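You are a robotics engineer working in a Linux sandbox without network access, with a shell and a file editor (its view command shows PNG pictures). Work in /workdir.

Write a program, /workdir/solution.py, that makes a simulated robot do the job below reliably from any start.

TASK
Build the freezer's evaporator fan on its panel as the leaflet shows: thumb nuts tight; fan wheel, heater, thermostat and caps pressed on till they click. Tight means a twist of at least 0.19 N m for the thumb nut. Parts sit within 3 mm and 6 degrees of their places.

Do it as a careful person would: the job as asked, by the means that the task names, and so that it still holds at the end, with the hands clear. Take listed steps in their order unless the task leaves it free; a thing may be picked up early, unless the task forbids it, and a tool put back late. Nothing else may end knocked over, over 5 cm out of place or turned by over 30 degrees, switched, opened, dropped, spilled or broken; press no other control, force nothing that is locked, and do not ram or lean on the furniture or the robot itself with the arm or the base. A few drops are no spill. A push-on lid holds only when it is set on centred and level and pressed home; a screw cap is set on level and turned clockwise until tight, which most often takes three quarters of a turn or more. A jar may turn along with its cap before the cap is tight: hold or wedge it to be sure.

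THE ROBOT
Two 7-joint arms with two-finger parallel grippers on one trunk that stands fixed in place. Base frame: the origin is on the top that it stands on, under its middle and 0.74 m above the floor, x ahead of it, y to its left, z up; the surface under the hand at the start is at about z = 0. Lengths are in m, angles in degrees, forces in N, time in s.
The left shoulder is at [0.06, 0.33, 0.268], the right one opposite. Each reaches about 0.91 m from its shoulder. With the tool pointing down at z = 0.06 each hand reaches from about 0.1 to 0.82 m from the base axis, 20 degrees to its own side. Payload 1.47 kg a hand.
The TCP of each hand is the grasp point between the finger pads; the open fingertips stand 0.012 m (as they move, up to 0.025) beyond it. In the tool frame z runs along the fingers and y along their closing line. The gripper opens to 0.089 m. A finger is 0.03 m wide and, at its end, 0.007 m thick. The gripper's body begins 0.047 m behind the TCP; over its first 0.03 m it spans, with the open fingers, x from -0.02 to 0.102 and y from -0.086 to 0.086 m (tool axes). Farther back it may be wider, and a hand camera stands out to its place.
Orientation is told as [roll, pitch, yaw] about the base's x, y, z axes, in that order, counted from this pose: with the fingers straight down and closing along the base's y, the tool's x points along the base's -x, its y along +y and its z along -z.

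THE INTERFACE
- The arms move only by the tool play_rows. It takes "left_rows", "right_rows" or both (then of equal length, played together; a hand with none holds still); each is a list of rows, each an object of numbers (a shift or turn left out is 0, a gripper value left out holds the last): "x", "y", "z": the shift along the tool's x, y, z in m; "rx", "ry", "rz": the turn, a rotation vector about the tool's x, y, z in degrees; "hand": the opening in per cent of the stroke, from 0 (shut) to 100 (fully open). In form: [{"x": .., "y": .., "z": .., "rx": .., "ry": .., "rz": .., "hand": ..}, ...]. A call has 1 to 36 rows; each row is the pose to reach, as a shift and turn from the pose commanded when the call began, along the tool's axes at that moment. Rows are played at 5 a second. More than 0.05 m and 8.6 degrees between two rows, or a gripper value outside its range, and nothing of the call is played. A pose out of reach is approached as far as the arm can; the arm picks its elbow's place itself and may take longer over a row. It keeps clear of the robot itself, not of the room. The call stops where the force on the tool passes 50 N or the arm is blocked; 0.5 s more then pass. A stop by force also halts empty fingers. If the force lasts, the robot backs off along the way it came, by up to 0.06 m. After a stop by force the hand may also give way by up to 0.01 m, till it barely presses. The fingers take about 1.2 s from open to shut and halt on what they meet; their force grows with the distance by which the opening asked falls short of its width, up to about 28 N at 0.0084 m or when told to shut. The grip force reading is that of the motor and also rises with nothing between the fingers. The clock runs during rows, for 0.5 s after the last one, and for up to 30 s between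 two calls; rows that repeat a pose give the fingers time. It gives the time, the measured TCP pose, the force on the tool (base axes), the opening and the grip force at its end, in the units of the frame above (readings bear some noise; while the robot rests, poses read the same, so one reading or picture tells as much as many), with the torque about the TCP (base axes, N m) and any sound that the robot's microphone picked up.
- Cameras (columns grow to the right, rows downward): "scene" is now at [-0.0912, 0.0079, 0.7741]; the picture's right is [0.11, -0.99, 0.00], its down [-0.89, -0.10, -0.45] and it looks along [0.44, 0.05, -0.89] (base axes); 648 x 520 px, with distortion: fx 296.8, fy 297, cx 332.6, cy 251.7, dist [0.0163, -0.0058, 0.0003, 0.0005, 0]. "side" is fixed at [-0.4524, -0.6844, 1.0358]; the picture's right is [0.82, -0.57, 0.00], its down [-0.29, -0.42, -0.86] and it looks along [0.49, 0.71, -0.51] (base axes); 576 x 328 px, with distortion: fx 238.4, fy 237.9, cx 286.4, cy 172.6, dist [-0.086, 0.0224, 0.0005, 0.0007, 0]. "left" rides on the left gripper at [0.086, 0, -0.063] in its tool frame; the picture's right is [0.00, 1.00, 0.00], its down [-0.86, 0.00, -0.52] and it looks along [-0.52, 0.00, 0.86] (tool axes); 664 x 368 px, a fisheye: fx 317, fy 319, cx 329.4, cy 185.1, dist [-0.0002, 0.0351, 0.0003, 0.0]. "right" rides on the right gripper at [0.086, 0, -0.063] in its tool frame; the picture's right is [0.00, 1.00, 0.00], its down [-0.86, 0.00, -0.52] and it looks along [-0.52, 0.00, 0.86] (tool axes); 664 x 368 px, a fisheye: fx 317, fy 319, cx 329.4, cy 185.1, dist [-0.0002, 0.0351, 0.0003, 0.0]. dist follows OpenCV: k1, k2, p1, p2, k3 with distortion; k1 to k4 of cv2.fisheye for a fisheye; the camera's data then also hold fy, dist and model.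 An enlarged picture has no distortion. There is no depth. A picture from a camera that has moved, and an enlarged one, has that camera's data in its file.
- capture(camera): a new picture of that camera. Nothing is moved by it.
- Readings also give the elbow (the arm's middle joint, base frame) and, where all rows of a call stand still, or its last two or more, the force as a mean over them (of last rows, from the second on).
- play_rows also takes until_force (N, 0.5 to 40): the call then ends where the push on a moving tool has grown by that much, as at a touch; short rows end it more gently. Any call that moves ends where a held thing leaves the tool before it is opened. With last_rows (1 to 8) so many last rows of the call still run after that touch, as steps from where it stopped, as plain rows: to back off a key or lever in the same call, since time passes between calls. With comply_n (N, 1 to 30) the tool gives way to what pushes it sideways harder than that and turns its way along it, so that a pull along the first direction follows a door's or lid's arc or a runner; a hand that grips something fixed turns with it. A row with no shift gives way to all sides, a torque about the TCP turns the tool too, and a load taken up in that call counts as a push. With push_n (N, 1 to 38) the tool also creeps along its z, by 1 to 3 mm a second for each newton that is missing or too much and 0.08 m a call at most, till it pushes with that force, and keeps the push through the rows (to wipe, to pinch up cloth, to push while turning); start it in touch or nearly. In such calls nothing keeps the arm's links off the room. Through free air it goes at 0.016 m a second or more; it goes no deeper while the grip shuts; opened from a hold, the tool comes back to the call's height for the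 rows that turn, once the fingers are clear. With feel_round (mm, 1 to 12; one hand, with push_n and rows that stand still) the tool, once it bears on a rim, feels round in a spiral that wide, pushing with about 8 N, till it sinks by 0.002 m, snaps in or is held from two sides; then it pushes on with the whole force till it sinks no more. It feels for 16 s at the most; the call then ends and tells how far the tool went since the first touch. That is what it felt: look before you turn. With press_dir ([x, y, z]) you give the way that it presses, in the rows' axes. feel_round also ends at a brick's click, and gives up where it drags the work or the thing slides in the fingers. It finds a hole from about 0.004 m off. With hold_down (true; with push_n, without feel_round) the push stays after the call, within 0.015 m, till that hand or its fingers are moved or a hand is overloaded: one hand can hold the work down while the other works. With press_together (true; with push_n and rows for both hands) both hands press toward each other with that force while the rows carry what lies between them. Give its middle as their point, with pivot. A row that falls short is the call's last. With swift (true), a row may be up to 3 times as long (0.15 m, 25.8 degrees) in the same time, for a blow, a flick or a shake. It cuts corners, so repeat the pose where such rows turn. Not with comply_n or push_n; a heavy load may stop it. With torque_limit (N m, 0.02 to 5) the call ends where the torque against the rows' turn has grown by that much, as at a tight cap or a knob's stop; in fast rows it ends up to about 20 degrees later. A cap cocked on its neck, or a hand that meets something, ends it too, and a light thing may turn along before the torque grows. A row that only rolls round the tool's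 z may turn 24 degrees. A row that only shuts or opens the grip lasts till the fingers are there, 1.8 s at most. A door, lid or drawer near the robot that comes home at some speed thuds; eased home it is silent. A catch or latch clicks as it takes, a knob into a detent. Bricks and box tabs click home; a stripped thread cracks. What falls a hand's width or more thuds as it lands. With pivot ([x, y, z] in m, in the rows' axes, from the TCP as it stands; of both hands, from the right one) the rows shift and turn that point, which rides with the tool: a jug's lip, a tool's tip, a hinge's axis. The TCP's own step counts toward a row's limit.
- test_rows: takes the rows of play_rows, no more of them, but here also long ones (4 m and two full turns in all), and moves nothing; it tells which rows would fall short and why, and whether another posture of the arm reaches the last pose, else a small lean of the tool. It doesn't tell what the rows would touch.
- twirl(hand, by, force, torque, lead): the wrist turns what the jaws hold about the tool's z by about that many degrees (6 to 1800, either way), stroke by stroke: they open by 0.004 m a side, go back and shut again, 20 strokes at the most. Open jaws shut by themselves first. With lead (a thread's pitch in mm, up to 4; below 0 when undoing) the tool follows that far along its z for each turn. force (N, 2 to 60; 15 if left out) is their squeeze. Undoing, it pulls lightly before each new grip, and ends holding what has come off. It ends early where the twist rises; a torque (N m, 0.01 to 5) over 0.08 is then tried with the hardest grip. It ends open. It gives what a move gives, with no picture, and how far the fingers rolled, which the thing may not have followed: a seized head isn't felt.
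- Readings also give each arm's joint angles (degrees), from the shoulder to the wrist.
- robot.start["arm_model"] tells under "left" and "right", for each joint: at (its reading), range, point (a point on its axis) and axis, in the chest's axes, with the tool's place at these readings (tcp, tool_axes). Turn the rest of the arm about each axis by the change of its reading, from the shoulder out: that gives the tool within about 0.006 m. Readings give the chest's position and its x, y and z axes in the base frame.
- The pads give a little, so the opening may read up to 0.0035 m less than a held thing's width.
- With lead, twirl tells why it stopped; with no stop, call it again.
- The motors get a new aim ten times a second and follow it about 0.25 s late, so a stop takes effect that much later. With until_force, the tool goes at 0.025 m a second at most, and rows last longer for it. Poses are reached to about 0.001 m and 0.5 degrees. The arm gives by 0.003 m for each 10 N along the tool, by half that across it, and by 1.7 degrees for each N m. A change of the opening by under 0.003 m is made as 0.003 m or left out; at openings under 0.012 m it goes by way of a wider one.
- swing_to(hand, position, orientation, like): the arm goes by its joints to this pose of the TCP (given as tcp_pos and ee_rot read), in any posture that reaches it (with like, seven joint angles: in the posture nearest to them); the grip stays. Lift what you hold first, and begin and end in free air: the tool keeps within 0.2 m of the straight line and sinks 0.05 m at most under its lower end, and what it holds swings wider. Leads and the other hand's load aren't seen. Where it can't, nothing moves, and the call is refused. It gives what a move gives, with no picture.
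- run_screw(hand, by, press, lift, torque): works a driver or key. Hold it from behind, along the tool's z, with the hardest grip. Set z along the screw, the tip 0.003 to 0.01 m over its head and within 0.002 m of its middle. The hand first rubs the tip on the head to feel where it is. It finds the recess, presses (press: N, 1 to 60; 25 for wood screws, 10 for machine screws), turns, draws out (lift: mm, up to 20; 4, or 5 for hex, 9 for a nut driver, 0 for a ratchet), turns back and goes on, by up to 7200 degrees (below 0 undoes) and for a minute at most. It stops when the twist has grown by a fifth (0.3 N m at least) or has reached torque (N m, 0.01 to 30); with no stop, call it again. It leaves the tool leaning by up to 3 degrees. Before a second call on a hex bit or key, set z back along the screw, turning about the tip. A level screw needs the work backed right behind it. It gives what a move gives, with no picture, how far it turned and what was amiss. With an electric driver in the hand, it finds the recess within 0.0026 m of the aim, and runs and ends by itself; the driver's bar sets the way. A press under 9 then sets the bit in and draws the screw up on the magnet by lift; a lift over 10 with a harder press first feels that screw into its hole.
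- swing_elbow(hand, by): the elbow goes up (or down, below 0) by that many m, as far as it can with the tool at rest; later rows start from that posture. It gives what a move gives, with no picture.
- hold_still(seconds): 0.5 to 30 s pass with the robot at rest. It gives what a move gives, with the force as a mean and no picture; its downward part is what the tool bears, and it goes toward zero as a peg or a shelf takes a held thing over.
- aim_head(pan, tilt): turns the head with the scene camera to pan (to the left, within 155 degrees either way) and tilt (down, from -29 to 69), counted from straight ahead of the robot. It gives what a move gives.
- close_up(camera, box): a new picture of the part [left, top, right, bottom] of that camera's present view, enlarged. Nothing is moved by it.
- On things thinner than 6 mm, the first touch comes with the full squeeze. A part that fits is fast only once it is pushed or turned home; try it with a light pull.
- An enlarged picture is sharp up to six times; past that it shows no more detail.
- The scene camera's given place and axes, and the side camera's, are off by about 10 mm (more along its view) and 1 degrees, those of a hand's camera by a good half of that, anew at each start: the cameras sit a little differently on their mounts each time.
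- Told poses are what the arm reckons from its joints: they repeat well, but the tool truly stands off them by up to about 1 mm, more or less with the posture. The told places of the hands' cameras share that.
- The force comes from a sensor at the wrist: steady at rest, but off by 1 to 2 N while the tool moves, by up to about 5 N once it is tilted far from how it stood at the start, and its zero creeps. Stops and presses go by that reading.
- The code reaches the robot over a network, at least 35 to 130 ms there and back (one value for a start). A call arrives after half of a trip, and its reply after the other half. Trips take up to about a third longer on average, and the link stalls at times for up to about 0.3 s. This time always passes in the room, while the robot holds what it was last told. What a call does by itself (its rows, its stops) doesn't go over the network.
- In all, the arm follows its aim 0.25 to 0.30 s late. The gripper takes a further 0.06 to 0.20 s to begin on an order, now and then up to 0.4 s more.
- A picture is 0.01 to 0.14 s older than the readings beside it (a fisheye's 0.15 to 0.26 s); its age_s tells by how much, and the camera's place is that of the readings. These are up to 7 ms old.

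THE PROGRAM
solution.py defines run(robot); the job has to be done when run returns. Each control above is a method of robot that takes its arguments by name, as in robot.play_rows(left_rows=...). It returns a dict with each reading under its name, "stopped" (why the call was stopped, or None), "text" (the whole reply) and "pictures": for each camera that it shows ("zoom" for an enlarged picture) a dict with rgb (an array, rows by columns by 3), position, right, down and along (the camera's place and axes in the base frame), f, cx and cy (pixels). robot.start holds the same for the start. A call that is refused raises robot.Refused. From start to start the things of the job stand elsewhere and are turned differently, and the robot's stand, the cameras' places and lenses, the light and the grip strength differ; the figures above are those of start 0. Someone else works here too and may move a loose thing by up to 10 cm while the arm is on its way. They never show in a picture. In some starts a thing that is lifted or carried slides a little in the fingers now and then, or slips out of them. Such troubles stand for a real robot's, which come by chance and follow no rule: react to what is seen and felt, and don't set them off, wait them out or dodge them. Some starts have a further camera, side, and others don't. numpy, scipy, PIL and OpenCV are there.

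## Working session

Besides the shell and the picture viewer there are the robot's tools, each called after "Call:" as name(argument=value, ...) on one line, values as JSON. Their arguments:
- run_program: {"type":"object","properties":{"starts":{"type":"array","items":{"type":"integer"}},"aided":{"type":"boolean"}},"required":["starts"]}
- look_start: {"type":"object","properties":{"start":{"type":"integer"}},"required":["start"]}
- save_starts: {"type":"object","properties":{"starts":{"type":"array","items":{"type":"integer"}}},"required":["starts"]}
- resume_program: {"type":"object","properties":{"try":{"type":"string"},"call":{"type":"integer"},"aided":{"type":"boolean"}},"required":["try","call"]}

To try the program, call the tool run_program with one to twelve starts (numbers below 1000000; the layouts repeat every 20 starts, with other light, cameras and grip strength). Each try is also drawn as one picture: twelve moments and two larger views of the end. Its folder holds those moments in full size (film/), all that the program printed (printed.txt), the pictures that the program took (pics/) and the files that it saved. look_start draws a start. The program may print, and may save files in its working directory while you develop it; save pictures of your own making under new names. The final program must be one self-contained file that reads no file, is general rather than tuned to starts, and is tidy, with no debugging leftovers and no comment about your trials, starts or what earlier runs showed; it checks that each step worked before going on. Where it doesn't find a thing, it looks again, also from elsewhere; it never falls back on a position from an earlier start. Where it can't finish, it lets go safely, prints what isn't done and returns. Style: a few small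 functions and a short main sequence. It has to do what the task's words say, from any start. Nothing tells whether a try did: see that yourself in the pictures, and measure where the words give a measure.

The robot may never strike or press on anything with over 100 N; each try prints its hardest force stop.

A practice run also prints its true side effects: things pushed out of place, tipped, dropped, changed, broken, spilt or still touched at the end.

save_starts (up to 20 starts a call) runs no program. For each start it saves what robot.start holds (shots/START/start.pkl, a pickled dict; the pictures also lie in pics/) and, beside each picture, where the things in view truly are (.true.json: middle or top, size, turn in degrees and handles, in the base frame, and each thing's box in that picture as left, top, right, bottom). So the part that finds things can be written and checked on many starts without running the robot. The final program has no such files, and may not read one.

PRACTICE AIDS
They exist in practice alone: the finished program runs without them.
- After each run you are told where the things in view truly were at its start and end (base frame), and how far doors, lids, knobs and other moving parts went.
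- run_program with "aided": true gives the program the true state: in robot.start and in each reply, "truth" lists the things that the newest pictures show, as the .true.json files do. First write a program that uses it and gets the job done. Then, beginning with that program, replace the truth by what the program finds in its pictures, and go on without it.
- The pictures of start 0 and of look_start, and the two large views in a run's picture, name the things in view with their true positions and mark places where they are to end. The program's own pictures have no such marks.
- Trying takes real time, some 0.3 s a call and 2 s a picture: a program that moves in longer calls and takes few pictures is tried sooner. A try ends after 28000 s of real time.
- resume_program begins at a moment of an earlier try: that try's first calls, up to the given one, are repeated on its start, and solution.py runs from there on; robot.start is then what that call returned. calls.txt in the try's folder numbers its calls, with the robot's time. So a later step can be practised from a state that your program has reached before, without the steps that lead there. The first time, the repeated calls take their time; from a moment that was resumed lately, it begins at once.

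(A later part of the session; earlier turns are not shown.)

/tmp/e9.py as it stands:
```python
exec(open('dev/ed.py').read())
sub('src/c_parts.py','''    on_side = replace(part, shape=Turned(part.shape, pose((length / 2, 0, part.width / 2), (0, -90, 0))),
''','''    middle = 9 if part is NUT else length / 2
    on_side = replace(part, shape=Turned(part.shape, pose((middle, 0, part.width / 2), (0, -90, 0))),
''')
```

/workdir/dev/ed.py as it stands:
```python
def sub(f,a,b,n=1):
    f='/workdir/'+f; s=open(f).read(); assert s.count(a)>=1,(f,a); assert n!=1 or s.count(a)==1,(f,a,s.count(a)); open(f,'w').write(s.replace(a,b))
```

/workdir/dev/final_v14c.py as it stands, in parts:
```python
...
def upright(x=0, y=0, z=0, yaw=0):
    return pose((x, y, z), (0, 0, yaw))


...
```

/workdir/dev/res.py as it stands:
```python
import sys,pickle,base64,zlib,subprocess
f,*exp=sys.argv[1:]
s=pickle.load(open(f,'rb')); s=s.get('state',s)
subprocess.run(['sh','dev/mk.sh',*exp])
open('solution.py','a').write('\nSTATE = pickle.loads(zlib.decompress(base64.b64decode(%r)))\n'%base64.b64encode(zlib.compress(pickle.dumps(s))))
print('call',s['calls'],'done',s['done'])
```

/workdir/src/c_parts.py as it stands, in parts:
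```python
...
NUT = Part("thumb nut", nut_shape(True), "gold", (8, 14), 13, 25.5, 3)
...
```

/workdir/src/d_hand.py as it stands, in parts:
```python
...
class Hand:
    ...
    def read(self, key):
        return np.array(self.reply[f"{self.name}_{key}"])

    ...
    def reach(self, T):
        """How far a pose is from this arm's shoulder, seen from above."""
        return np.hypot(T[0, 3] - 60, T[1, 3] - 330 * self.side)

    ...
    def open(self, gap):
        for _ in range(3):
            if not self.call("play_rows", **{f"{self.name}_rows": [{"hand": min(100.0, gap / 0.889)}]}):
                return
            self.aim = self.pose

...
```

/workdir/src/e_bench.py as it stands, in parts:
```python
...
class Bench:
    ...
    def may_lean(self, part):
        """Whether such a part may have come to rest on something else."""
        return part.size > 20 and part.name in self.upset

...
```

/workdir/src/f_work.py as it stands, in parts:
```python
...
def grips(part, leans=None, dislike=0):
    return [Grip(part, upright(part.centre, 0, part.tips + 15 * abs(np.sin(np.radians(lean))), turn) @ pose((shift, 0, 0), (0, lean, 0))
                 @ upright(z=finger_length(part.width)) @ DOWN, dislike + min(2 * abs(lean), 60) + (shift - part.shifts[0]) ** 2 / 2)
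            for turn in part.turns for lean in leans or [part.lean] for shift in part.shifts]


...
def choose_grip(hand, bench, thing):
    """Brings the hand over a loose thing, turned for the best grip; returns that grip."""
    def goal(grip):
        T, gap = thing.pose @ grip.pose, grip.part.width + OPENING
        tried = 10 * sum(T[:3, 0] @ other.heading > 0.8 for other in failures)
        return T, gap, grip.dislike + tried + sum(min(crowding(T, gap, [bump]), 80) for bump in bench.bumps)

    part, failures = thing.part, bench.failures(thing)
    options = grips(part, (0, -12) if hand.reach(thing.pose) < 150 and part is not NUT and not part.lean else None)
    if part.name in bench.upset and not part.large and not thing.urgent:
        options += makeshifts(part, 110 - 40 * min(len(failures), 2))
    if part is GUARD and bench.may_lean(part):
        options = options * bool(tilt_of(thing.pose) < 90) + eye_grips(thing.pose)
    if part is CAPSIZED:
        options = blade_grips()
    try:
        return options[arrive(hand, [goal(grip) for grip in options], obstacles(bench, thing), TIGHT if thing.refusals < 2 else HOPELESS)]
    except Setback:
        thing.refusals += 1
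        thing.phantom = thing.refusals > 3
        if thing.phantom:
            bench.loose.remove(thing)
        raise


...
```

Call:
run_program(starts=[0,3,4,6,16,19], aided=true)

```text
start 0: the program ran to its end; ended at 408 s after 133 calls; force stops 0; side effects: none; picture: runs/060_start0/film.png
truly, at the start (base frame, m): fan panel middle [0.262, 0.03, 0.073], turned 167.0 degrees; motor bush middle [0.341, 0.46, 0.011], turned -89.0 degrees; motor bush middle [0.343, 0.402, 0.011], turned -89.0 degrees; fan motor middle [0.379, 0.318, 0.053], turned -89.0 degrees; long spacer middle [0.401, 0.463, 0.032], turned -89.0 degrees; long spacer middle [0.403, 0.408, 0.032], turned -89.0 degrees; motor strap middle [0.234, 0.339, 0.009], turned -89.0 degrees; fan guard middle [0.426, -0.24, 0.012], turned -90.0 degrees; red grommet middle [0.41, -0.338, 0.01], turned 13.0 degrees; red grommet middle [0.311, -0.341, 0.01], turned -90.0 degrees; red grommet middle [0.238, -0.292, 0.01], turned 40.0 degrees; red grommet middle [0.249, -0.36, 0.01], turned 146.0 degrees; thumb nut middle [0.283, 0.455, 0.011], turned -89.0 degrees; thumb nut middle [0.227, 0.454, 0.011], turned -89.0 degrees; evaporator fan wheel middle [0.27, -0.214, 0.019], turned -90.0 degrees; push cap middle [0.288, 0.37, 0.014], turned -89.0 degrees
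truly, at the end (base frame, m): fan panel middle [0.262, 0.03, 0.073], turned 167.0 degrees; motor bush middle [0.341, 0.46, 0.011], turned -89.0 degrees; motor bush middle [0.343, 0.402, 0.011], turned -89.0 degrees; fan motor middle [0.379, 0.318, 0.053], turned -89.0 degrees; long spacer middle [0.401, 0.463, 0.032], turned -89.0 degrees; long spacer middle [0.403, 0.408, 0.032], turned -89.0 degrees; motor strap middle [0.234, 0.339, 0.009], turned -89.0 degrees; fan guard middle [0.426, -0.24, 0.012], turned -90.0 degrees; red grommet middle [0.41, -0.338, 0.01], turned 13.0 degrees; red grommet middle [0.311, -0.341, 0.01], turned -90.0 degrees; red grommet middle [0.238, -0.292, 0.01], turned 40.0 degrees; red grommet middle [0.249, -0.36, 0.01], turned 146.0 degrees; thumb nut middle [0.283, 0.455, 0.011], turned -89.0 degrees; thumb nut middle [0.227, 0.454, 0.011], turned -89.0 degrees; evaporator fan wheel middle [0.18, -0.21, 0.023], turned 157.0 degrees; push cap middle [0.288, 0.37, 0.014], turned -89.0 degrees
[36] HELD BY THE HUB
[42] fan wheel: tipped out
[54] HELD BY THE HUB
[60] fan wheel: tipped out
[77] HELD BY THE HUB
[90] fan wheel: tipped out
[103] HELD BY THE HUB
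[111] fan wheel: tipped out
[112] fan wheel: no visit
[130] fan wheel: the arm can't get there
[131] fan wheel: the arm can't get there
[131] fan wheel: the arm can't get there
[131] fan wheel: the arm can't get there
[132] fan wheel: no visit
CRASH RuntimeError('time is up')

start 3: the program ran to its end; ended at 580 s after 224 calls; force stops 0; side effects: none; picture: runs/060_start3/film.png
truly, at the start (base frame, m): fan panel middle [0.294, 0.031, 0.073], turned -87.0 degrees; motor bush middle [0.312, 0.434, 0.011], turned -81.0 degrees; motor bush middle [0.321, 0.377, 0.011], turned -81.0 degrees; fan motor middle [0.367, 0.298, 0.053], turned -81.0 degrees; long spacer middle [0.371, 0.445, 0.032], turned -81.0 degrees; long spacer middle [0.379, 0.39, 0.032], turned -81.0 degrees; motor strap middle [0.221, 0.301, 0.009], turned -81.0 degrees; fan guard middle [0.376, -0.24, 0.012], turned -90.0 degrees; red grommet middle [0.251, -0.379, 0.01], turned -62.0 degrees; red grommet middle [0.238, -0.332, 0.01], turned -115.0 degrees; red grommet middle [0.221, -0.298, 0.01], turned -90.0 degrees; red grommet middle [0.184, -0.296, 0.01], turned 157.0 degrees; thumb nut middle [0.255, 0.422, 0.011], turned -81.0 degrees; thumb nut middle [0.2, 0.414, 0.011], turned -81.0 degrees; evaporator fan wheel middle [0.22, -0.214, 0.019], turned -90.0 degrees; push cap middle [0.271, 0.339, 0.014], turned -81.0 degrees
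truly, at the end (base frame, m): fan panel middle [0.24, 0.0, 0.073], turned -68.0 degrees; motor bush middle [0.312, 0.434, 0.011], turned -81.0 degrees; motor bush middle [0.321, 0.377, 0.011], turned -81.0 degrees; fan motor middle [0.367, 0.298, 0.053], turned -81.0 degrees; long spacer middle [0.371, 0.445, 0.032], turned -81.0 degrees; long spacer middle [0.379, 0.39, 0.032], turned -81.0 degrees; motor strap middle [0.221, 0.301, 0.009], turned -81.0 degrees; fan guard middle [0.378, -0.253, 0.012], turned -87.0 degrees; red grommet middle [0.26, -0.399, 0.01], turned -59.0 degrees; red grommet middle [0.244, -0.352, 0.01], turned -112.0 degrees; red grommet middle [0.226, -0.319, 0.01], turned -87.0 degrees; red grommet middle [0.188, -0.318, 0.01], turned 160.0 degrees; thumb nut middle [0.255, 0.422, 0.011], turned -81.0 degrees; thumb nut middle [0.2, 0.414, 0.011], turned -81.0 degrees; evaporator fan wheel middle [0.147, -0.159, 0.024], turned -20.0 degrees; push cap middle [0.271, 0.339, 0.014], turned -81.0 degrees
[41] HELD BY THE HUB
[54] fan wheel: tipped out
[71] HELD BY THE HUB
[84] fan wheel: tipped out
[101] HELD BY THE HUB
[112] fan wheel: tipped out
[125] HELD BY THE HUB
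[135] fan wheel: tipped out
[153] HELD BY THE HUB
[166] fan wheel: tipped out
[183] HELD BY THE HUB
[196] fan wheel: tipped out
[213] HELD BY THE HUB
[223] fan wheel: tipped out
CRASH RuntimeError('time is up')

start 4: the program ran to its end; ended at 454 s after 162 calls; force stops 0; side effects: none; picture: runs/060_start4/film.png
truly, at the start (base frame, m): fan panel middle [0.384, 0.032, 0.073], turned -78.0 degrees; motor bush middle [0.325, 0.436, 0.011], turned -90.0 degrees; motor bush middle [0.325, 0.378, 0.011], turned -90.0 degrees; fan motor middle [0.359, 0.294, 0.053], turned -90.0 degrees; long spacer middle [0.385, 0.439, 0.032], turned -90.0 degrees; long spacer middle [0.385, 0.384, 0.032], turned -90.0 degrees; motor strap middle [0.215, 0.318, 0.009], turned -90.0 degrees; fan guard middle [0.426, -0.24, 0.012], turned -90.0 degrees; red grommet middle [0.308, -0.38, 0.01], turned 131.0 degrees; red grommet middle [0.396, -0.347, 0.01], turned 144.0 degrees; red grommet middle [0.238, -0.317, 0.01], turned 81.0 degrees; red grommet middle [0.271, -0.341, 0.01], turned -90.0 degrees; thumb nut middle [0.267, 0.433, 0.011], turned -90.0 degrees; thumb nut middle [0.211, 0.433, 0.011], turned -90.0 degrees; evaporator fan wheel middle [0.27, -0.214, 0.019], turned -90.0 degrees; push cap middle [0.27, 0.348, 0.014], turned -90.0 degrees
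truly, at the end (base frame, m): fan panel middle [0.384, 0.032, 0.073], turned -78.0 degrees; motor bush middle [0.325, 0.436, 0.011], turned -90.0 degrees; motor bush middle [0.325, 0.378, 0.011], turned -90.0 degrees; fan motor middle [0.359, 0.294, 0.053], turned -90.0 degrees; long spacer middle [0.385, 0.439, 0.032], turned -90.0 degrees; long spacer middle [0.385, 0.384, 0.032], turned -90.0 degrees; motor strap middle [0.215, 0.318, 0.009], turned -90.0 degrees; fan guard middle [0.426, -0.24, 0.012], turned -90.0 degrees; red grommet middle [0.308, -0.38, 0.01], turned 132.0 degrees; red grommet middle [0.396, -0.347, 0.01], turned 144.0 degrees; red grommet middle [0.238, -0.317, 0.01], turned 81.0 degrees; red grommet middle [0.271, -0.341, 0.01], turned -90.0 degrees; thumb nut middle [0.267, 0.433, 0.011], turned -90.0 degrees; thumb nut middle [0.211, 0.433, 0.011], turned -90.0 degrees; evaporator fan wheel middle [0.28, -0.11, 0.022], turned 130.0 degrees; push cap middle [0.27, 0.348, 0.014], turned -90.0 degrees
[36] HELD BY THE HUB
[42] fan wheel: tipped out
[59] HELD BY THE HUB
[61] fan wheel: the part slipped out of the fingers
[68] fan wheel: no visit
[85] HELD BY THE HUB
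[93] fan wheel: tipped out
[106] HELD BY THE HUB
[111] fan wheel: tipped out
[124] HELD BY THE HUB
[130] fan wheel: tipped out
[142] HELD BY THE HUB
[148] fan wheel: tipped out
[150] fan wheel: no visit
CRASH RuntimeError('time is up')

start 6: the program ran to its end; ended at 469 s after 168 calls; force stops 0; side effects: none; picture: runs/060_start6/film.png
truly, at the start (base frame, m): fan panel middle [0.326, 0.041, 0.073], turned 153.0 degrees; motor bush middle [0.384, 0.438, 0.011], turned -98.0 degrees; motor bush middle [0.376, 0.38, 0.011], turned -98.0 degrees; fan motor middle [0.397, 0.291, 0.053], turned -98.0 degrees; long spacer middle [0.444, 0.431, 0.032], turned -98.0 degrees; long spacer middle [0.436, 0.376, 0.032], turned -98.0 degrees; motor strap middle [0.258, 0.337, 0.009], turned -98.0 degrees; fan guard middle [0.424, -0.224, 0.012], turned -90.0 degrees; red grommet middle [0.347, -0.321, 0.01], turned 125.0 degrees; red grommet middle [0.314, -0.359, 0.01], turned -103.0 degrees; red grommet middle [0.326, -0.272, 0.01], turned -76.0 degrees; red grommet middle [0.398, -0.326, 0.01], turned 19.0 degrees; thumb nut middle [0.326, 0.443, 0.011], turned -98.0 degrees; thumb nut middle [0.271, 0.451, 0.011], turned -98.0 degrees; evaporator fan wheel middle [0.268, -0.197, 0.019], turned -90.0 degrees; push cap middle [0.317, 0.359, 0.014], turned -98.0 degrees
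truly, at the end (base frame, m): fan panel middle [0.326, 0.041, 0.073], turned 153.0 degrees; motor bush middle [0.384, 0.438, 0.011], turned -98.0 degrees; motor bush middle [0.376, 0.38, 0.011], turned -98.0 degrees; fan motor middle [0.397, 0.291, 0.053], turned -98.0 degrees; long spacer middle [0.444, 0.431, 0.032], turned -98.0 degrees; long spacer middle [0.436, 0.376, 0.032], turned -98.0 degrees; motor strap middle [0.258, 0.337, 0.009], turned -98.0 degrees; fan guard middle [0.424, -0.224, 0.012], turned -90.0 degrees; red grommet middle [0.347, -0.321, 0.01], turned 125.0 degrees; red grommet middle [0.314, -0.359, 0.01], turned -103.0 degrees; red grommet middle [0.326, -0.272, 0.01], turned -76.0 degrees; red grommet middle [0.398, -0.326, 0.01], turned 19.0 degrees; thumb nut middle [0.326, 0.443, 0.011], turned -98.0 degrees; thumb nut middle [0.271, 0.451, 0.011], turned -98.0 degrees; evaporator fan wheel middle [0.234, -0.112, 0.024], turned -179.0 degrees; push cap middle [0.317, 0.359, 0.014], turned -98.0 degrees
[36] HELD BY THE HUB
[41] fan wheel: tipped out
[53] HELD BY THE HUB
[61] fan wheel: tipped out
[63] fan wheel: no visit
[86] HELD BY THE HUB
[94] fan wheel: tipped out
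[107] HELD BY THE HUB
[112] fan wheel: tipped out
[125] HELD BY THE HUB
[131] fan wheel: tipped out
[143] HELD BY THE HUB
[149] fan wheel: tipped out
[161] HELD BY THE HUB
[167] fan wheel: tipped out
CRASH RuntimeError('time is up')

start 16: the program ran to its end; ended at 496 s after 191 calls; force stops 2, the hardest at 50 N; side effects: none; picture: runs/060_start16/film.png
truly, at the start (base frame, m): fan panel middle [0.314, 0.035, 0.073], turned -177.0 degrees; motor bush middle [0.334, 0.409, 0.011], turned -77.0 degrees; motor bush middle [0.346, 0.352, 0.011], turned -77.0 degrees; fan motor middle [0.398, 0.277, 0.053], turned -77.0 degrees; long spacer middle [0.392, 0.424, 0.032], turned -77.0 degrees; long spacer middle [0.404, 0.37, 0.032], turned -77.0 degrees; motor strap middle [0.252, 0.27, 0.009], turned -77.0 degrees; fan guard middle [0.426, -0.24, 0.012], turned -90.0 degrees; red grommet middle [0.415, -0.335, 0.01], turned 175.0 degrees; red grommet middle [0.357, -0.346, 0.01], turned 57.0 degrees; red grommet middle [0.299, -0.375, 0.01], turned 116.0 degrees; red grommet middle [0.25, -0.349, 0.01], turned 30.0 degrees; thumb nut middle [0.278, 0.393, 0.011], turned -77.0 degrees; thumb nut middle [0.223, 0.381, 0.011], turned -77.0 degrees; evaporator fan wheel middle [0.27, -0.214, 0.019], turned -90.0 degrees; push cap middle [0.299, 0.311, 0.014], turned -77.0 degrees
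truly, at the end (base frame, m): fan panel middle [0.318, 0.039, 0.073], turned -175.0 degrees; motor bush middle [0.334, 0.409, 0.011], turned -77.0 degrees; motor bush middle [0.346, 0.352, 0.011], turned -77.0 degrees; fan motor middle [0.398, 0.277, 0.053], turned -77.0 degrees; long spacer middle [0.392, 0.424, 0.032], turned -77.0 degrees; long spacer middle [0.404, 0.37, 0.032], turned -77.0 degrees; motor strap middle [0.252, 0.27, 0.009], turned -77.0 degrees; fan guard middle [0.426, -0.24, 0.012], turned -90.0 degrees; red grommet middle [0.415, -0.335, 0.01], turned 175.0 degrees; red grommet middle [0.357, -0.346, 0.01], turned 57.0 degrees; red grommet middle [0.299, -0.375, 0.01], turned 116.0 degrees; red grommet middle [0.25, -0.349, 0.01], turned 30.0 degrees; thumb nut middle [0.278, 0.393, 0.011], turned -77.0 degrees; thumb nut middle [0.223, 0.381, 0.011], turned -77.0 degrees; evaporator fan wheel middle [0.237, -0.169, 0.025], turned -156.0 degrees; push cap middle [0.299, 0.311, 0.014], turned -77.0 degrees
[36] HELD BY THE HUB
[44] fan wheel: tipped out
[56] HELD BY THE HUB
[61] fan wheel: tipped out
[73] HELD BY THE HUB
[79] fan wheel: tipped out
[92] HELD BY THE HUB
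[97] fan wheel: tipped out
[110] HELD BY THE HUB
[116] fan wheel: tipped out
[128] HELD BY THE HUB
[133] fan wheel: tipped out
[145] HELD BY THE HUB
[153] fan wheel: tipped out
[166] HELD BY THE HUB
[171] fan wheel: tipped out
[184] HELD BY THE HUB
[190] fan wheel: tipped out
CRASH RuntimeError('time is up')

start 19: the program ran to its end; ended at 478 s after 173 calls; force stops 0; side effects: none; picture: runs/060_start19/film.png
truly, at the start (base frame, m): fan panel middle [0.276, 0.163, 0.073], turned 169.0 degrees; motor bush middle [0.332, 0.557, 0.011], turned -85.0 degrees; motor bush middle [0.337, 0.5, 0.011], turned -85.0 degrees; fan motor middle [0.378, 0.418, 0.053], turned -85.0 degrees; long spacer middle [0.392, 0.564, 0.032], turned -85.0 degrees; long spacer middle [0.397, 0.51, 0.032], turned -85.0 degrees; motor strap middle [0.233, 0.43, 0.009], turned -85.0 degrees; fan guard middle [0.426, -0.14, 0.012], turned -90.0 degrees; red grommet middle [0.314, -0.232, 0.01], turned -27.0 degrees; red grommet middle [0.307, -0.272, 0.01], turned -16.0 degrees; red grommet middle [0.241, -0.197, 0.01], turned -5.0 degrees; red grommet middle [0.372, -0.029, 0.006], turned 93.0 degrees; thumb nut middle [0.275, 0.549, 0.011], turned -85.0 degrees; thumb nut middle [0.219, 0.545, 0.011], turned -85.0 degrees; evaporator fan wheel middle [0.27, -0.114, 0.019], turned -90.0 degrees; push cap middle [0.285, 0.465, 0.014], turned -85.0 degrees
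truly, at the end (base frame, m): fan panel middle [0.274, 0.165, 0.073], turned 169.0 degrees; motor bush middle [0.332, 0.557, 0.011], turned -85.0 degrees; motor bush middle [0.337, 0.5, 0.011], turned -85.0 degrees; fan motor middle [0.378, 0.418, 0.053], turned -85.0 degrees; long spacer middle [0.392, 0.564, 0.032], turned -85.0 degrees; long spacer middle [0.397, 0.51, 0.032], turned -85.0 degrees; motor strap middle [0.233, 0.43, 0.009], turned -85.0 degrees; fan guard middle [0.426, -0.14, 0.012], turned -90.0 degrees; red grommet middle [0.314, -0.232, 0.01], turned -27.0 degrees; red grommet middle [0.307, -0.272, 0.01], turned -16.0 degrees; red grommet middle [0.241, -0.197, 0.01], turned -5.0 degrees; red grommet middle [0.372, -0.029, 0.006], turned 93.0 degrees; thumb nut middle [0.275, 0.549, 0.011], turned -85.0 degrees; thumb nut middle [0.219, 0.545, 0.011], turned -85.0 degrees; evaporator fan wheel middle [0.232, -0.07, 0.025], turned 4.0 degrees; push cap middle [0.285, 0.465, 0.014], turned -85.0 degrees
[55] HELD BY THE HUB
[60] fan wheel: tipped out
[72] HELD BY THE HUB
[77] fan wheel: tipped out
[89] HELD BY THE HUB
[94] fan wheel: tipped out
[107] HELD BY THE HUB
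[112] fan wheel: tipped out
[125] HELD BY THE HUB
[130] fan wheel: tipped out
[131] fan wheel: no visit
[143] HELD BY THE HUB
[153] fan wheel: tipped out
[166] HELD BY THE HUB
[172] fan wheel: tipped out
CRASH RuntimeError('time is up')
```

```bash
cd /workdir; grep -h "TRUTH" runs/060_*/log.txt | sed 's/.*TRUTH//' | awk -F/ '{print $2}' | sort -n | uniq -c | tr '\n' ';'; echo; sed -n '/^\[10[0-9] /,$p' runs/060_start0/log.txt | cut -c1-170 | tail -62; grep -B3 "50 N" runs/060_start16/log.txt | cut -c1-220
```

```text
     47 0;      4 3;     20 9;     24 10;     28 11;     12 12;      4 13;     26 14;      8 15;     24 16;      8 17;     14 18;      6 21;
[121 335s] TRUTH [180, -210, 23]/16
[121 335s] TRUTH [180, -210, 23]/16
[122 345s] swing_to left  [299.4 419.7 245. ] [-0.1, -0.1, -89.9] F [-0.2, 0.3, 0.2] gap 29.1 [-21 -45   0 151   0  74  69]
[123 345s] TRUTH [180, -210, 23]/16
[123 345s] TRUTH [180, -210, 23]/16
[124 359s] swing_to left  [450.3 429.9 244.6] [-0.2, 0.1, 29.9] F [-0.1, -0.1, 0.1] gap 29.1 [ -10  -13   -4  128   -1   65 -164]
[125 359s] TRUTH [180, -210, 23]/16
[125 359s] TRUTH [180, -210, 23]/16
[126 370s] swing_to left  [249.6 519.4 244.7] [0.1, 0.1, -179.8] F [0.0, 0.3, 0.1] gap 29.1 [-44 -42  -1 150  -1  72 -44]
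[127 370s] TRUTH [180, -210, 23]/16
[127 370s] TRUTH [180, -210, 23]/16
[128 378s] swing_to left  [239.6 520.1 299.7] [0.0, 0.1, -180.0] F [-0.2, 0.0, 0.2] gap 29.1 [-48 -44   1 142   1  82 -47]
[129 380s] swing_to right  [ 329.5 -229.5  244.7] [-0.2, -0.3, -90.1] F [-0.5, 0.2, 0.5] gap 29.1 [ 21 -37   0 147   0  71 -69]
[130 380s] SEEN fan wheel tilt 0 106@[ 184. -211.    9.]
[130 380s] TRUTH [180, -210, 23]/16
[130 380s] TRUTH [180, -210, 23]/16
[130 380s] PRINT fan wheel: the arm can't get there
[131 394s] swing_to right  [ 239.8 -519.8  300.4] [0.1, 0.1, 179.8] F [-0.9, 0.1, 0.4] gap 29.1 [-48 -44   1 142   1  82 -47]
[131 394s] PRINT fan wheel: the arm can't get there
[131 394s] PRINT fan wheel: the arm can't get there
[131 394s] PRINT fan wheel: the arm can't get there
[132 394s] TRUTH [180, -210, 23]/16
[132 394s] TRUTH [180, -210, 23]/16
[132 394s] PRINT fan wheel: no visit
[133 394s] TRUTH [180, -210, 23]/16
[133 394s] TRUTH [180, -210, 23]/16
[133 394s] CRASH Traceback (most recent call last):
  File "solution.py", line 1596, in attempt
    return finish(hand, bench, step, visit(hand, bench, step))
                                     ~~~~~^^^^^^^^^^^^^^^^^^^
  File "solution.py", line 1852, in visit
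    def visit(hand, bench, step): raise Setback("no visit")
                                  ^^^^^^^^^^^^^^^^^^^^^^^^^
<run_path>.Setback: no visit

During handling of the above exception, another exception occurred:

Traceback (most recent call last):
  File "solution.py", line 1779, in run
    try: _run(Spy(robot))
         ~~~~^^^^^^^^^^^^
  File "solution.py", line 1635, in run
    do_step(hands, bench, step)
    ~~~~~~~^^^^^^^^^^^^^^^^^^^^
  File "solution.py", line 1829, in do_step
    try: _step2(hands, bench, step)
         ~~~~~~^^^^^^^^^^^^^^^^^^^^
  File "solution.py", line 1753, in do_step
    say("=====", k, step.part.name); keep(k); _step(hands, bench, step)
                                              ~~~~~^^^^^^^^^^^^^^^^^^^^
  File "solution.py", line 1624, in do_step
    attempt(call_up(hands, min(hands, key=lambda hand: hand.reach(seat))), bench, step, None)
    ~~~~~~~^^^^^^^^^^^^^^^^^^^^^^^^^^^^^^^^^^^^^^^^^^^^^^^^^^^^^^^^^^^^^^^^^^^^^^^^^^^^^^^^^^
  File "solution.py", line 1610, in attempt
    survey(hand, bench)
    ~~~~~~^^^^^^^^^^^^^
  File "solution.py", line 1842, in survey
    if time.time() - BEGAN > CAP_MIN * 60: raise RuntimeError("time is up")
                                           ^^^^^^^^^^^^^^^^^^^^^^^^^^^^^^^^
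RuntimeError: time is up

[133 394s] END cpu 194
[127 342s] play_rows right {'until_force': 9} [ 284.2 -181.6   72.4] [-9.8, 3.1, -147.3] F [0.0, 0.1, -0.6] gap 23.5 
[128 343s] play_rows right  [ 284.4 -181.7  245.1] [-9.8, 3.1, -147.3] F [0.4, 0.3, -0.2] gap 23.5 
[128 343s] PRINT HELD BY THE HUB
[129 350s] play_rows right  [ 294.6 -180.8  189.8] [157.8, 75.2, -102.8] F [0.8, 0.0, 0.2] gap 23.5  stopped in row 24 (right hand): the force on the tool passed its limit at 50 N (the readings are from after the stop)
[129 350s] DROP
[130 351s] play_rows right  [ 294.6 -181.   189.7] [157.6, 75.2, -103.0] F [0.9, 0.0, 0.3] gap 29.3  heard: thud
[131 352s] play_rows right  [ 291.7 -173.9  188.4] [167.3, 75.3, -95.2] F [0.7, 0.1, 0.4] gap 29.3  stopped in row 3 (right hand): the force on the tool passed its limit at 50 N (the readings are from after the stop)
```

```bash
cd /workdir; python3 - <<'E'
exec(open('/workdir/dev/ed.py').read())
sub('src/f_work.py','''    options = grips(part, (0, -12) if hand.reach(thing.pose) < 150 and part is not NUT and not part.lean else None)
''','''    by_the_shoulder = hand.reach(thing.pose) < (220 if bench.may_lean(part) else 150)
    options = grips(part, (0, -12) if by_the_shoulder and part is not NUT and not part.lean else None)
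''')
E
cat > dev/e15.py <<'E'

BEGAN, CAP_MIN = time.time(), 6
def plan_drops(): pass
_survey5 = survey
def survey(hand, bench):
    _survey5(hand, bench)
    if time.time() - BEGAN > CAP_MIN * 60: raise RuntimeError("time is up")
_ready5 = get_ready
def get_ready(hands, bench):
    _ready5(hands, bench); bench.leaflet = upright(517, 118)
LAST = 9
E
python3 dev/res.py runs/058_start16/v0463.pkl dev/e9.py dev/e11.py dev/e15.py; sed -n 460,465p runs/058_start16/calls.txt
```

```text
call 463 done 8
460 1171.0 s swing_to
461 1171.3 s close_up
462 1177.3 s swing_to
463 1177.6 s close_up
464 1186.6 s swing_to
465 1186.7 s test_rows
```

Call:
resume_program(try="058_start16", call=463, aided=true)

```text
start 16: the program ran to its end; ended at 1180 s after 2 calls; force stops 0; side effects: none; picture: runs/061_start16/film.png
truly, at the start (base frame, m): fan panel middle [0.314, 0.035, 0.073], turned -177.0 degrees; motor bush middle [0.334, 0.409, 0.011], turned -77.0 degrees; motor bush middle [0.346, 0.352, 0.011], turned -77.0 degrees; fan motor middle [0.398, 0.277, 0.053], turned -77.0 degrees; long spacer middle [0.392, 0.424, 0.032], turned -77.0 degrees; long spacer middle [0.404, 0.37, 0.032], turned -77.0 degrees; motor strap middle [0.252, 0.27, 0.009], turned -77.0 degrees; fan guard middle [0.426, -0.24, 0.012], turned -90.0 degrees; red grommet middle [0.415, -0.335, 0.01], turned 175.0 degrees; red grommet middle [0.357, -0.346, 0.01], turned 57.0 degrees; red grommet middle [0.299, -0.375, 0.01], turned 116.0 degrees; red grommet middle [0.25, -0.349, 0.01], turned 30.0 degrees; thumb nut middle [0.278, 0.393, 0.011], turned -77.0 degrees; thumb nut middle [0.223, 0.381, 0.011], turned -77.0 degrees; evaporator fan wheel middle [0.27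, -0.214, 0.019], turned -90.0 degrees; push cap middle [0.299, 0.311, 0.014], turned -77.0 degrees
truly, at the end (base frame, m): fan panel middle [0.313, 0.035, 0.073], turned -176.0 degrees; motor bush middle [0.369, 0.038, 0.019], turned 150.0 degrees; motor bush middle [0.369, 0.039, 0.061], turned 6.0 degrees; fan motor middle [0.37, 0.025, 0.063], turned -177.0 degrees; long spacer middle [0.323, 0.036, 0.04], turned -164.0 degrees; long spacer middle [0.414, 0.041, 0.04], turned -134.0 degrees; motor strap middle [0.368, 0.038, 0.073], turned -176.0 degrees; fan guard middle [0.426, -0.24, 0.012], turned -90.0 degrees; red grommet middle [0.415, -0.335, 0.01], turned 175.0 degrees; red grommet middle [0.357, -0.346, 0.01], turned 57.0 degrees; red grommet middle [0.299, -0.375, 0.01], turned 116.0 degrees; red grommet middle [0.25, -0.349, 0.01], turned 30.0 degrees; thumb nut middle [0.414, 0.041, 0.084], turned 99.0 degrees; thumb nut middle [0.322, 0.036, 0.084], turned -130.0 degrees; evaporator fan wheel middle [0.482, -0.127, 0.015], turned -52.0 degrees; push cap middle [0.299, 0.311, 0.014], turned -77.0 degrees
CRASH RuntimeError('time is up')
```

```bash
cd /workdir; python3 - <<'E'
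exec(open('/workdir/dev/ed.py').read())
sub('dev/e15.py','''    _ready5(hands, bench); bench.leaflet''','''    globals()["BEGAN"] = time.time(); _ready5(hands, bench); bench.leaflet''')
E
python3 dev/res.py runs/058_start16/v0463.pkl dev/e9.py dev/e11.py dev/e15.py
```

```text
call 463 done 8
```

Call:
resume_program(try="058_start16", call=463, aided=true)

```text
start 16: the program ran to its end; ended at 1423 s after 85 calls; force stops 0; side effects: none; picture: runs/062_start16/film.png
truly, at the start (base frame, m): fan panel middle [0.314, 0.035, 0.073], turned -177.0 degrees; motor bush middle [0.334, 0.409, 0.011], turned -77.0 degrees; motor bush middle [0.346, 0.352, 0.011], turned -77.0 degrees; fan motor middle [0.398, 0.277, 0.053], turned -77.0 degrees; long spacer middle [0.392, 0.424, 0.032], turned -77.0 degrees; long spacer middle [0.404, 0.37, 0.032], turned -77.0 degrees; motor strap middle [0.252, 0.27, 0.009], turned -77.0 degrees; fan guard middle [0.426, -0.24, 0.012], turned -90.0 degrees; red grommet middle [0.415, -0.335, 0.01], turned 175.0 degrees; red grommet middle [0.357, -0.346, 0.01], turned 57.0 degrees; red grommet middle [0.299, -0.375, 0.01], turned 116.0 degrees; red grommet middle [0.25, -0.349, 0.01], turned 30.0 degrees; thumb nut middle [0.278, 0.393, 0.011], turned -77.0 degrees; thumb nut middle [0.223, 0.381, 0.011], turned -77.0 degrees; evaporator fan wheel middle [0.27, -0.214, 0.019], turned -90.0 degrees; push cap middle [0.299, 0.311, 0.014], turned -77.0 degrees
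truly, at the end (base frame, m): fan panel middle [0.313, 0.035, 0.073], turned -176.0 degrees; motor bush middle [0.369, 0.039, 0.019], turned 149.0 degrees; motor bush middle [0.37, 0.04, 0.061], turned 6.0 degrees; fan motor middle [0.371, 0.026, 0.063], turned -177.0 degrees; long spacer middle [0.323, 0.036, 0.04], turned -164.0 degrees; long spacer middle [0.414, 0.041, 0.04], turned -134.0 degrees; motor strap middle [0.368, 0.038, 0.073], turned -176.0 degrees; fan guard middle [0.426, -0.24, 0.012], turned -90.0 degrees; red grommet middle [0.415, -0.335, 0.01], turned 175.0 degrees; red grommet middle [0.357, -0.346, 0.01], turned 57.0 degrees; red grommet middle [0.299, -0.375, 0.01], turned 116.0 degrees; red grommet middle [0.25, -0.349, 0.01], turned 30.0 degrees; thumb nut middle [0.414, 0.041, 0.084], turned 99.0 degrees; thumb nut middle [0.322, 0.036, 0.084], turned -130.0 degrees; evaporator fan wheel middle [0.37, 0.04, 0.108], turned -87.0 degrees; push cap middle [0.299, 0.311, 0.014], turned -77.0 degrees
[484] fan wheel: the part slipped out of the fingers
[494] fan wheel: the part is not on its seat
[547] The fan is built.
```

```bash
cd /workdir; sed -n '1,100p' runs/062_start16/log.txt | cut -c1-190; ls runs/062_start16/*.jpg | tr '\n' ' '
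```

```text
[463 0s] ===== 8 fan wheel
[464 1180s] swing_to right  [ 330.7 -229.2  244.8] [0.1, -0.1, -90.0] F [0.1, -0.1, 0.3] gap 30.0 [ 21 -37   0 147   0  70 -69]
[465 1180s] TRUTH [482, -127, 15]/178
[466 1188s] swing_to right  [ 329.8 -108.7  245.1] [0.2, -0.2, -90.0] F [0.4, 0.3, 0.3] gap 30.0 [ 38 -24   1 138   0  67 -51]
[467 1188s] SEEN fan wheel tilt 0 102@[ 481. -126.   13.] 102@[ 481. -126.   13.]
[467 1188s] SEEN fan wheel^ tilt 0 120@[ 481. -126.    2.]
[467 1188s] TRUTH [482, -127, 15]/178
[468 1198s] swing_to right  [ 409.1 -179.5  245.2] [2.7, 43.7, -140.1] F [-0.1, 0.5, 0.7] gap 30.0 [ 36 -45 -18 170  -1  11 -21]
[469 1198s] CROWD 9 dislike 40 lean 44
[470 1198s] TRUTH [482, -127, 15]/178
[471 1200s] play_rows right  [ 409.2 -179.3  245.2] [2.7, 43.7, -140.0] F [-0.1, 0.3, 0.9] gap 62.9 
[472 1208s] play_rows right {'until_force': 8} [ 409.5 -180.5   74.8] [2.7, 43.7, -140.0] F [0.1, 0.8, 0.9] gap 62.9 
[473 1208s]    fit fan wheel 0.90/493 [ 481.6  -127.32    1.15   -2.14    0.6    37.95] tilt 2
[473 1208s] SEEN fan wheel tilt 0 232@[ 482. -127.   13.]
[473 1208s] SEEN fan wheel^ tilt 0 294@[ 482. -127.    1.]
[474 1216s] play_rows right {'until_force': 6} [ 440.7 -157.8   34. ] [2.8, 43.7, -140.0] F [-0.1, 0.5, 1.2] gap 62.9 
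[475 1218s] play_rows right  [ 440.7 -157.8   34.2] [2.8, 43.8, -140.0] F [-0.1, 0.4, 1.5] gap 54.0 
[476 1219s] play_rows right {'until_force': 9} [ 440.6 -157.9   36.5] [2.8, 43.7, -140.0] F [0.1, 0.1, 0.6] gap 54.0 
[477 1231s] play_rows right {'until_force': 9} [ 440.1 -157.8  321.4] [2.8, 43.7, -140.0] F [-0.5, 0.3, 0.6] gap 54.0 
[478 1234s] swing_to right  [ 370.4 -213.3  321.2] [-0.4, -60.0, -179.7] F [0.9, -0.3, -0.6] gap 54.0 [-34  31  59  88   5 130  36]
[479 1234s] CROWD 2 dislike 0 lean 60
[480 1245s] play_rows right {'until_force': 8} [ 242.  -213.4  111.7] [-0.3, -60.0, -179.8] F [1.4, -0.2, -0.5] gap 54.0 
[481 1247s] play_rows right {'until_force': 8} [ 269.8 -213.8  103.6] [-0.3, -60.0, -179.8] F [1.1, -0.3, -0.3] gap 54.0 
[482 1248s] play_rows right {'until_force': 8} [ 286.8 -213.1   97.5] [-0.7, -60.3, -179.5] F [1.7, 0.6, 3.9] gap 54.0 
[483 1250s] play_rows right {'until_force': 8} [ 301.2 -213.3   86.1] [-0.2, -60.2, -179.9] F [1.2, -0.5, -0.1] gap 22.3  stopped in row 3 (right hand): the held thing left the tool
[484 1251s] play_rows right  [ 301.  -213.2   85.8] [-0.2, -60.2, -179.9] F [1.1, -0.5, 0.2] gap 60.0 
[484 1251s] PRINT fan wheel: the part slipped out of the fingers
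[485 1253s] play_rows right  [ 301.3 -213.2  244.8] [-0.2, -60.2, -180.0] F [1.1, 0.0, -0.2] gap 60.0 
[486 1253s] TRUTH [260, -215, 19]/0
[487 1256s] swing_to right  [ 239.6 -519.2  299.9] [0.2, 0.1, -179.9] F [0.2, 0.4, 0.3] gap 60.0 [-48 -44   1 142   1  82 -47]
[488 1257s] play_rows left  [240.3 519.8 300.2] [0.1, 0.1, 179.9] F [-0.1, -2.0, 0.4] gap 32.9 
[489 1260s] swing_to left  [368.9  39.2 244.7] [0.0, 0.1, -176.6] F [-0.1, -2.0, 0.6] gap 32.9 [ 40  -9   3 124   0  65  46]
[490 1260s] CROWD 1 dislike 3 lean 0
[491 1260s]    fit PANEL_DETAILS 0.77/554 [ 368.65   38.41    0.08    0.07    0.06 -176.69] d [-0.48 -0.17 -0.29 -0.06  0.18 -0.  ]
[492 1266s] play_rows left {'until_force': 5} [368.5  38.9 162.1] [0.0, 0.1, -176.6] F [-0.1, -2.1, 0.8] gap 32.9 
[493 1266s]    fit PANEL_DETAILS 0.81/409 [ 368.41   38.32    0.1     0.02   -0.03 -176.68] d [-0.24 -0.09  0.02 -0.06  0.03  0.02]
[494 1266s]    fit fan wheel 0.11/435 [ 367.57   39.84   96.43   -0.28   -0.26 -178.4 ] d [-0.82  1.49  3.33 -0.15  0.19 -1.73]
[494 1266s]    fit fan wheel 0.12/438 [ 368.24   39.48   98.29    1.39   -2.39 -176.15] d [-0.15  1.13  5.18 -1.51 -0.94  0.51]
[494 1266s] SEATED fan wheel none
[494 1266s] PRINT fan wheel: the part is not on its seat
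[495 1269s] play_rows left  [369.   38.6 245.5] [0.0, 0.1, -176.6] F [-0.2, -2.0, 0.4] gap 32.9 
[496 1269s] TRUTH [260, -215, 19]/0
[497 1281s] swing_to left  [329.6 330.  245.4] [-0.2, 0.2, 90.0] F [-0.2, -2.2, 0.6] gap 32.9 [  1 -42  -1 149   0  72 -90]
[498 1281s] TRUTH [260, -215, 19]/0
[499 1290s] swing_to left  [329.7 460.6 245. ] [0.1, 0.1, 90.0] F [-0.1, -2.0, 0.4] gap 32.9 [ -24  -35   -2  145   -1   70 -115]
[500 1290s] TRUTH [260, -215, 19]/0
[501 1296s] swing_to left  [329.9 199.5 245. ] [0.0, -0.2, 90.0] F [-0.5, -2.3, 0.8] gap 32.9 [ 26 -35   0 145   0  70 -64]
[502 1296s] TRUTH [260, -215, 19]/0
[503 1305s] swing_to left  [420.5 330.5 245.1] [0.2, -0.3, -180.0] F [0.0, -2.1, 0.5] gap 32.9 [  0 -22   0 135   0  66   0]
[504 1305s] TRUTH [260, -215, 19]/0
[505 1315s] swing_to left  [299.7 420.4 245.7] [0.3, 0.0, -90.1] F [-0.1, -2.2, 0.6] gap 32.9 [-21 -45   0 151   0  74  69]
[506 1315s] TRUTH [260, -215, 19]/0
[507 1329s] swing_to left  [450.3 430.  245.1] [0.0, 0.1, 30.0] F [-0.1, -2.0, 0.8] gap 32.9 [ -12  -13   -2  128    0   65 -164]
[508 1329s] TRUTH [260, -215, 19]/0
[509 1339s] swing_to left  [249.9 520.  245.5] [-0.1, -0.1, -180.0] F [0.3, -2.2, 0.8] gap 32.9 [-44 -42  -1 150  -1  73 -44]
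[510 1339s] TRUTH [260, -215, 19]/0
[511 1347s] swing_to left  [240.4 519.5 299.9] [-0.2, -0.1, 179.9] F [-0.1, -2.2, 0.7] gap 32.9 [-48 -44   1 142   0  82 -47]
[512 1350s] swing_to right  [ 329.9 -230.4  245.3] [-0.2, 0.1, -90.0] F [0.2, 0.3, 0.5] gap 60.0 [ 20 -38   0 147   0  71 -70]
[513 1350s] SEEN fan wheel tilt 0 127@[ 260. -215.    4.] 128@[ 260. -215.    4.]
[513 1350s] SEEN fan wheel^ tilt 0 103@[ 261. -215.   -4.]
[513 1350s] TRUTH [260, -215, 19]/0
[514 1362s] swing_to right  [ 264.2 -212.3  244.9] [0.2, -0.1, -148.7] F [1.0, -0.3, 0.4] gap 60.0 [ 29 -50   1 154   1  77  -2]
[515 1362s] CROWD 1 dislike 12 lean 0
[516 1362s] TRUTH [260, -215, 19]/0
[517 1364s] play_rows right  [ 264.3 -212.3  244.8] [0.3, -0.1, -148.7] F [0.5, 0.1, 0.6] gap 32.9 
[518 1371s] play_rows right {'until_force': 8} [ 264.1 -212.6   89.1] [0.3, -0.2, -148.2] F [0.4, 0.5, 0.3] gap 32.9 
[519 1371s]    fit fan wheel 0.86/472 [ 260.33 -215.47    4.56   -0.02    0.07   31.38] tilt 0
[519 1371s] SEEN fan wheel tilt 0 266@[ 260. -215.    5.]
[520 1378s] play_rows right {'until_force': 6} [ 264.2 -213.6   48.6] [0.3, -0.2, -148.7] F [0.0, 0.1, 0.7] gap 32.9 
[521 1379s] play_rows right  [ 264.4 -213.5   48.6] [0.0, 0.2, -148.7] F [-0.2, 0.0, 0.6] gap 23.5 
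[522 1379s]    fit fan wheel 0.84/335 [ 260.69 -215.78    4.57    0.06    0.09   31.32] d [ 0.35 -0.31  0.01  0.06  0.04 -0.06]
[523 1381s] play_rows right {'until_force': 9} [ 265.  -213.6   68.6] [-0.1, -0.2, -148.7] F [0.6, 0.7, -0.2] gap 23.5 
[524 1383s] play_rows right  [ 264.5 -212.9  245.8] [-0.1, 0.0, -148.7] F [0.1, 0.0, 0.0] gap 23.5 
[525 1385s] swing_to right  [371.9  39.  245. ] [0.2, 0.3, -176.6] F [0.1, 0.6, -0.1] gap 23.5 [ 52   2  -2 112   0  66  47]
[526 1385s] CROWD 1 dislike 3 lean 0
[527 1385s]    fit fan wheel 0.81/343 [367.57  38.57 200.93  -0.1   -0.03   3.43] d [-0.07  0.   -0.02  0.02  0.    0.01]
[528 1385s]    fit PANEL_DETAILS 0.72/246 [ 368.43   38.87   -0.22    0.23   -0.06 -176.25] d [-0.82 -0.09  1.22  0.03  0.45  0.04]
[529 1387s] play_rows right  [372.3  39.  180. ] [0.1, 0.3, -176.3] F [0.2, 0.3, 0.3] gap 23.5 
[530 1387s]    fit fan wheel 0.81/344 [367.95  38.64 135.9   -0.05  -0.04   3.72] d [-0.02  0.01 -0.04 -0.04 -0.01 -0.02]
[531 1387s]    fit PANEL_DETAILS 0.67/294 [ 368.44   38.81   -0.      0.01   -0.01 -176.43] d [ 0.01 -0.06  0.21  0.03  0.14 -0.18]
[532 1389s] play_rows right {'until_force': 6} [373.1  38.7 157.3] [0.1, 0.3, -176.6] F [0.3, 0.2, 0.5] gap 23.5 
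[533 1389s]    fit fan wheel 0.59/347 [369.1   38.43 113.32  -0.32   0.11   3.38] d [ 0.35  0.07  0.13 -0.28  0.14 -0.04]
[534 1389s]    fit fan wheel 0.72/297 [368.68  38.39 113.11  -0.1    0.09   3.38] d [-0.06  0.02 -0.09 -0.06  0.12 -0.03]
[535 1389s]    fit PANEL_DETAILS 0.63/296 [ 368.06   38.49    0.14    0.02    0.06 -176.28] d [-0.38 -0.33  0.15  0.05 -0.01  0.15]
[536 1398s] play_rows right {'until_force': 6} [372.2  38.5 153.5] [0.2, 0.3, -176.1] F [0.3, -0.1, 0.2] gap 23.5 
[537 1400s] play_rows right {'until_force': 6} [372.7  38.9 147.9] [0.1, 0.3, -176.1] F [0.7, -0.1, 0.4] gap 23.5 
[538 1402s] play_rows right {'until_force': 6} [372.4  38.5 139.8] [0.1, 0.3, -176.1] F [0.5, 0.9, 0.5] gap 23.5 
[539 1404s] play_rows right {'until_force': 6} [372.6  38.8 137.7] [0.1, 0.2, -176.1] F [-0.3, -0.4, 4.2] gap 23.5 
[540 1406s] play_rows right {'until_force': 12} [373.1  38.9 138. ] [0.1, 0.5, -176.2] F [0.2, 0.5, 1.2] gap 23.5  stopped in row 12 (right hand): TOUCH
[541 1410s] play_rows right {'until_force': 20} [374.4  40.  137.8] [0.1, 0.5, -176.3] F [-0.9, -1.0, 3.7] gap 23.5  stopped in row 17 (right hand): TOUCH
[542 1415s] play_rows right {'until_force': 28} [375.1  41.  136.4] [-0.1, 0.3, -176.2] F [-1.9, -0.7, 2.8] gap 23.5  heard: snap stopped in row 22 (right hand): TOUCH
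[542 1415s] HEIGHT fan wheel -0.93
[543 1416s] play_rows right  [376.1  40.4 136.4] [-0.1, 0.3, -176.2] F [0.3, 0.4, 0.4] gap 29.3 
[544 1418s] play_rows right  [376.1  40.3 161.5] [-0.1, 0.4, -176.2] F [0.1, 0.4, 0.9] gap 29.3 
[545 1418s]    fit PANEL_DETAILS 0.71/417 [ 368.28   38.44    0.14    0.05    0.12 -176.22] d [ 0.22 -0.05 -0.    0.04 -0.02  0.06]
[546 1418s]    fit fan wheel 0.43/420 [369.86  39.91  92.86   0.17   0.27   3.28] d [ 1.62  1.6  -0.28  0.08  0.31 -0.5 ]
[546 1418s]    fit fan wheel 0.69/421 [370.57  40.08  93.02  -0.58   0.79   3.36] d [ 2.34  1.77 -0.12 -0.69  0.81 -0.42]
[546 1418s] SEATED fan wheel [ 2.45  1.61 -0.13 -0.63  0.85 -0.42] tool [ 2.45 -1.61  0.14]
[547 1420s] play_rows right  [375.4  40.9 244.9] [-0.1, 0.4, -176.2] F [0.5, 0.1, 0.5] gap 29.3 
[547 1420s] PRINT The fan is built.
runs/062_start16/v0465.jpg runs/062_start16/v0467.jpg runs/062_start16/v0470.jpg runs/062_start16/v0473.jpg runs/062_start16/v0486.jpg runs/062_start16/v0491.jpg runs/062_start16/v0493.jpg runs/062_start16/v0494.jpg runs/062_start16/v0496.jpg runs/062_start16/v0498.jpg runs/062_start16/v0500.jpg runs/062_start16/v0502.jpg runs/062_start16/v0504.jpg runs/062_start16/v0506.jpg runs/062_start16/v0508.jpg runs/062_start16/v0510.jpg runs/062_start16/v0513.jpg runs/062_start16/v0516.jpg runs/062_start16/v0519.jpg runs/062_start16/v0522.jpg runs/062_start16/v0527.jpg runs/062_start16/v0528.jpg runs/062_start16/v0530.jpg runs/062_start16/v0531.jpg runs/062_start16/v0533.jpg runs/062_start16/v0534.jpg runs/062_start16/v0535.jpg runs/062_start16/v0545.jpg runs/062_start16/v0546.jpg 
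```

```bash
cd /workdir; rm -rf dev/src_v15; cp -r src dev/src_v15; cat src/[a-z]_*.py > solution.py; cp solution.py dev/final_v15.py; python3 -m pyflakes solution.py 2>&1 | head; python3 -c "
import ast;ast.parse(open('solution.py').read());import solution"; grep -n "scenery\|truth\|pickle\|open(\"" solution.py; awk 'length>140' solution.py | wc -l; wc -l solution.py
```

```text
python3.13: No module named pyflakes
1
1642 solution.py
```

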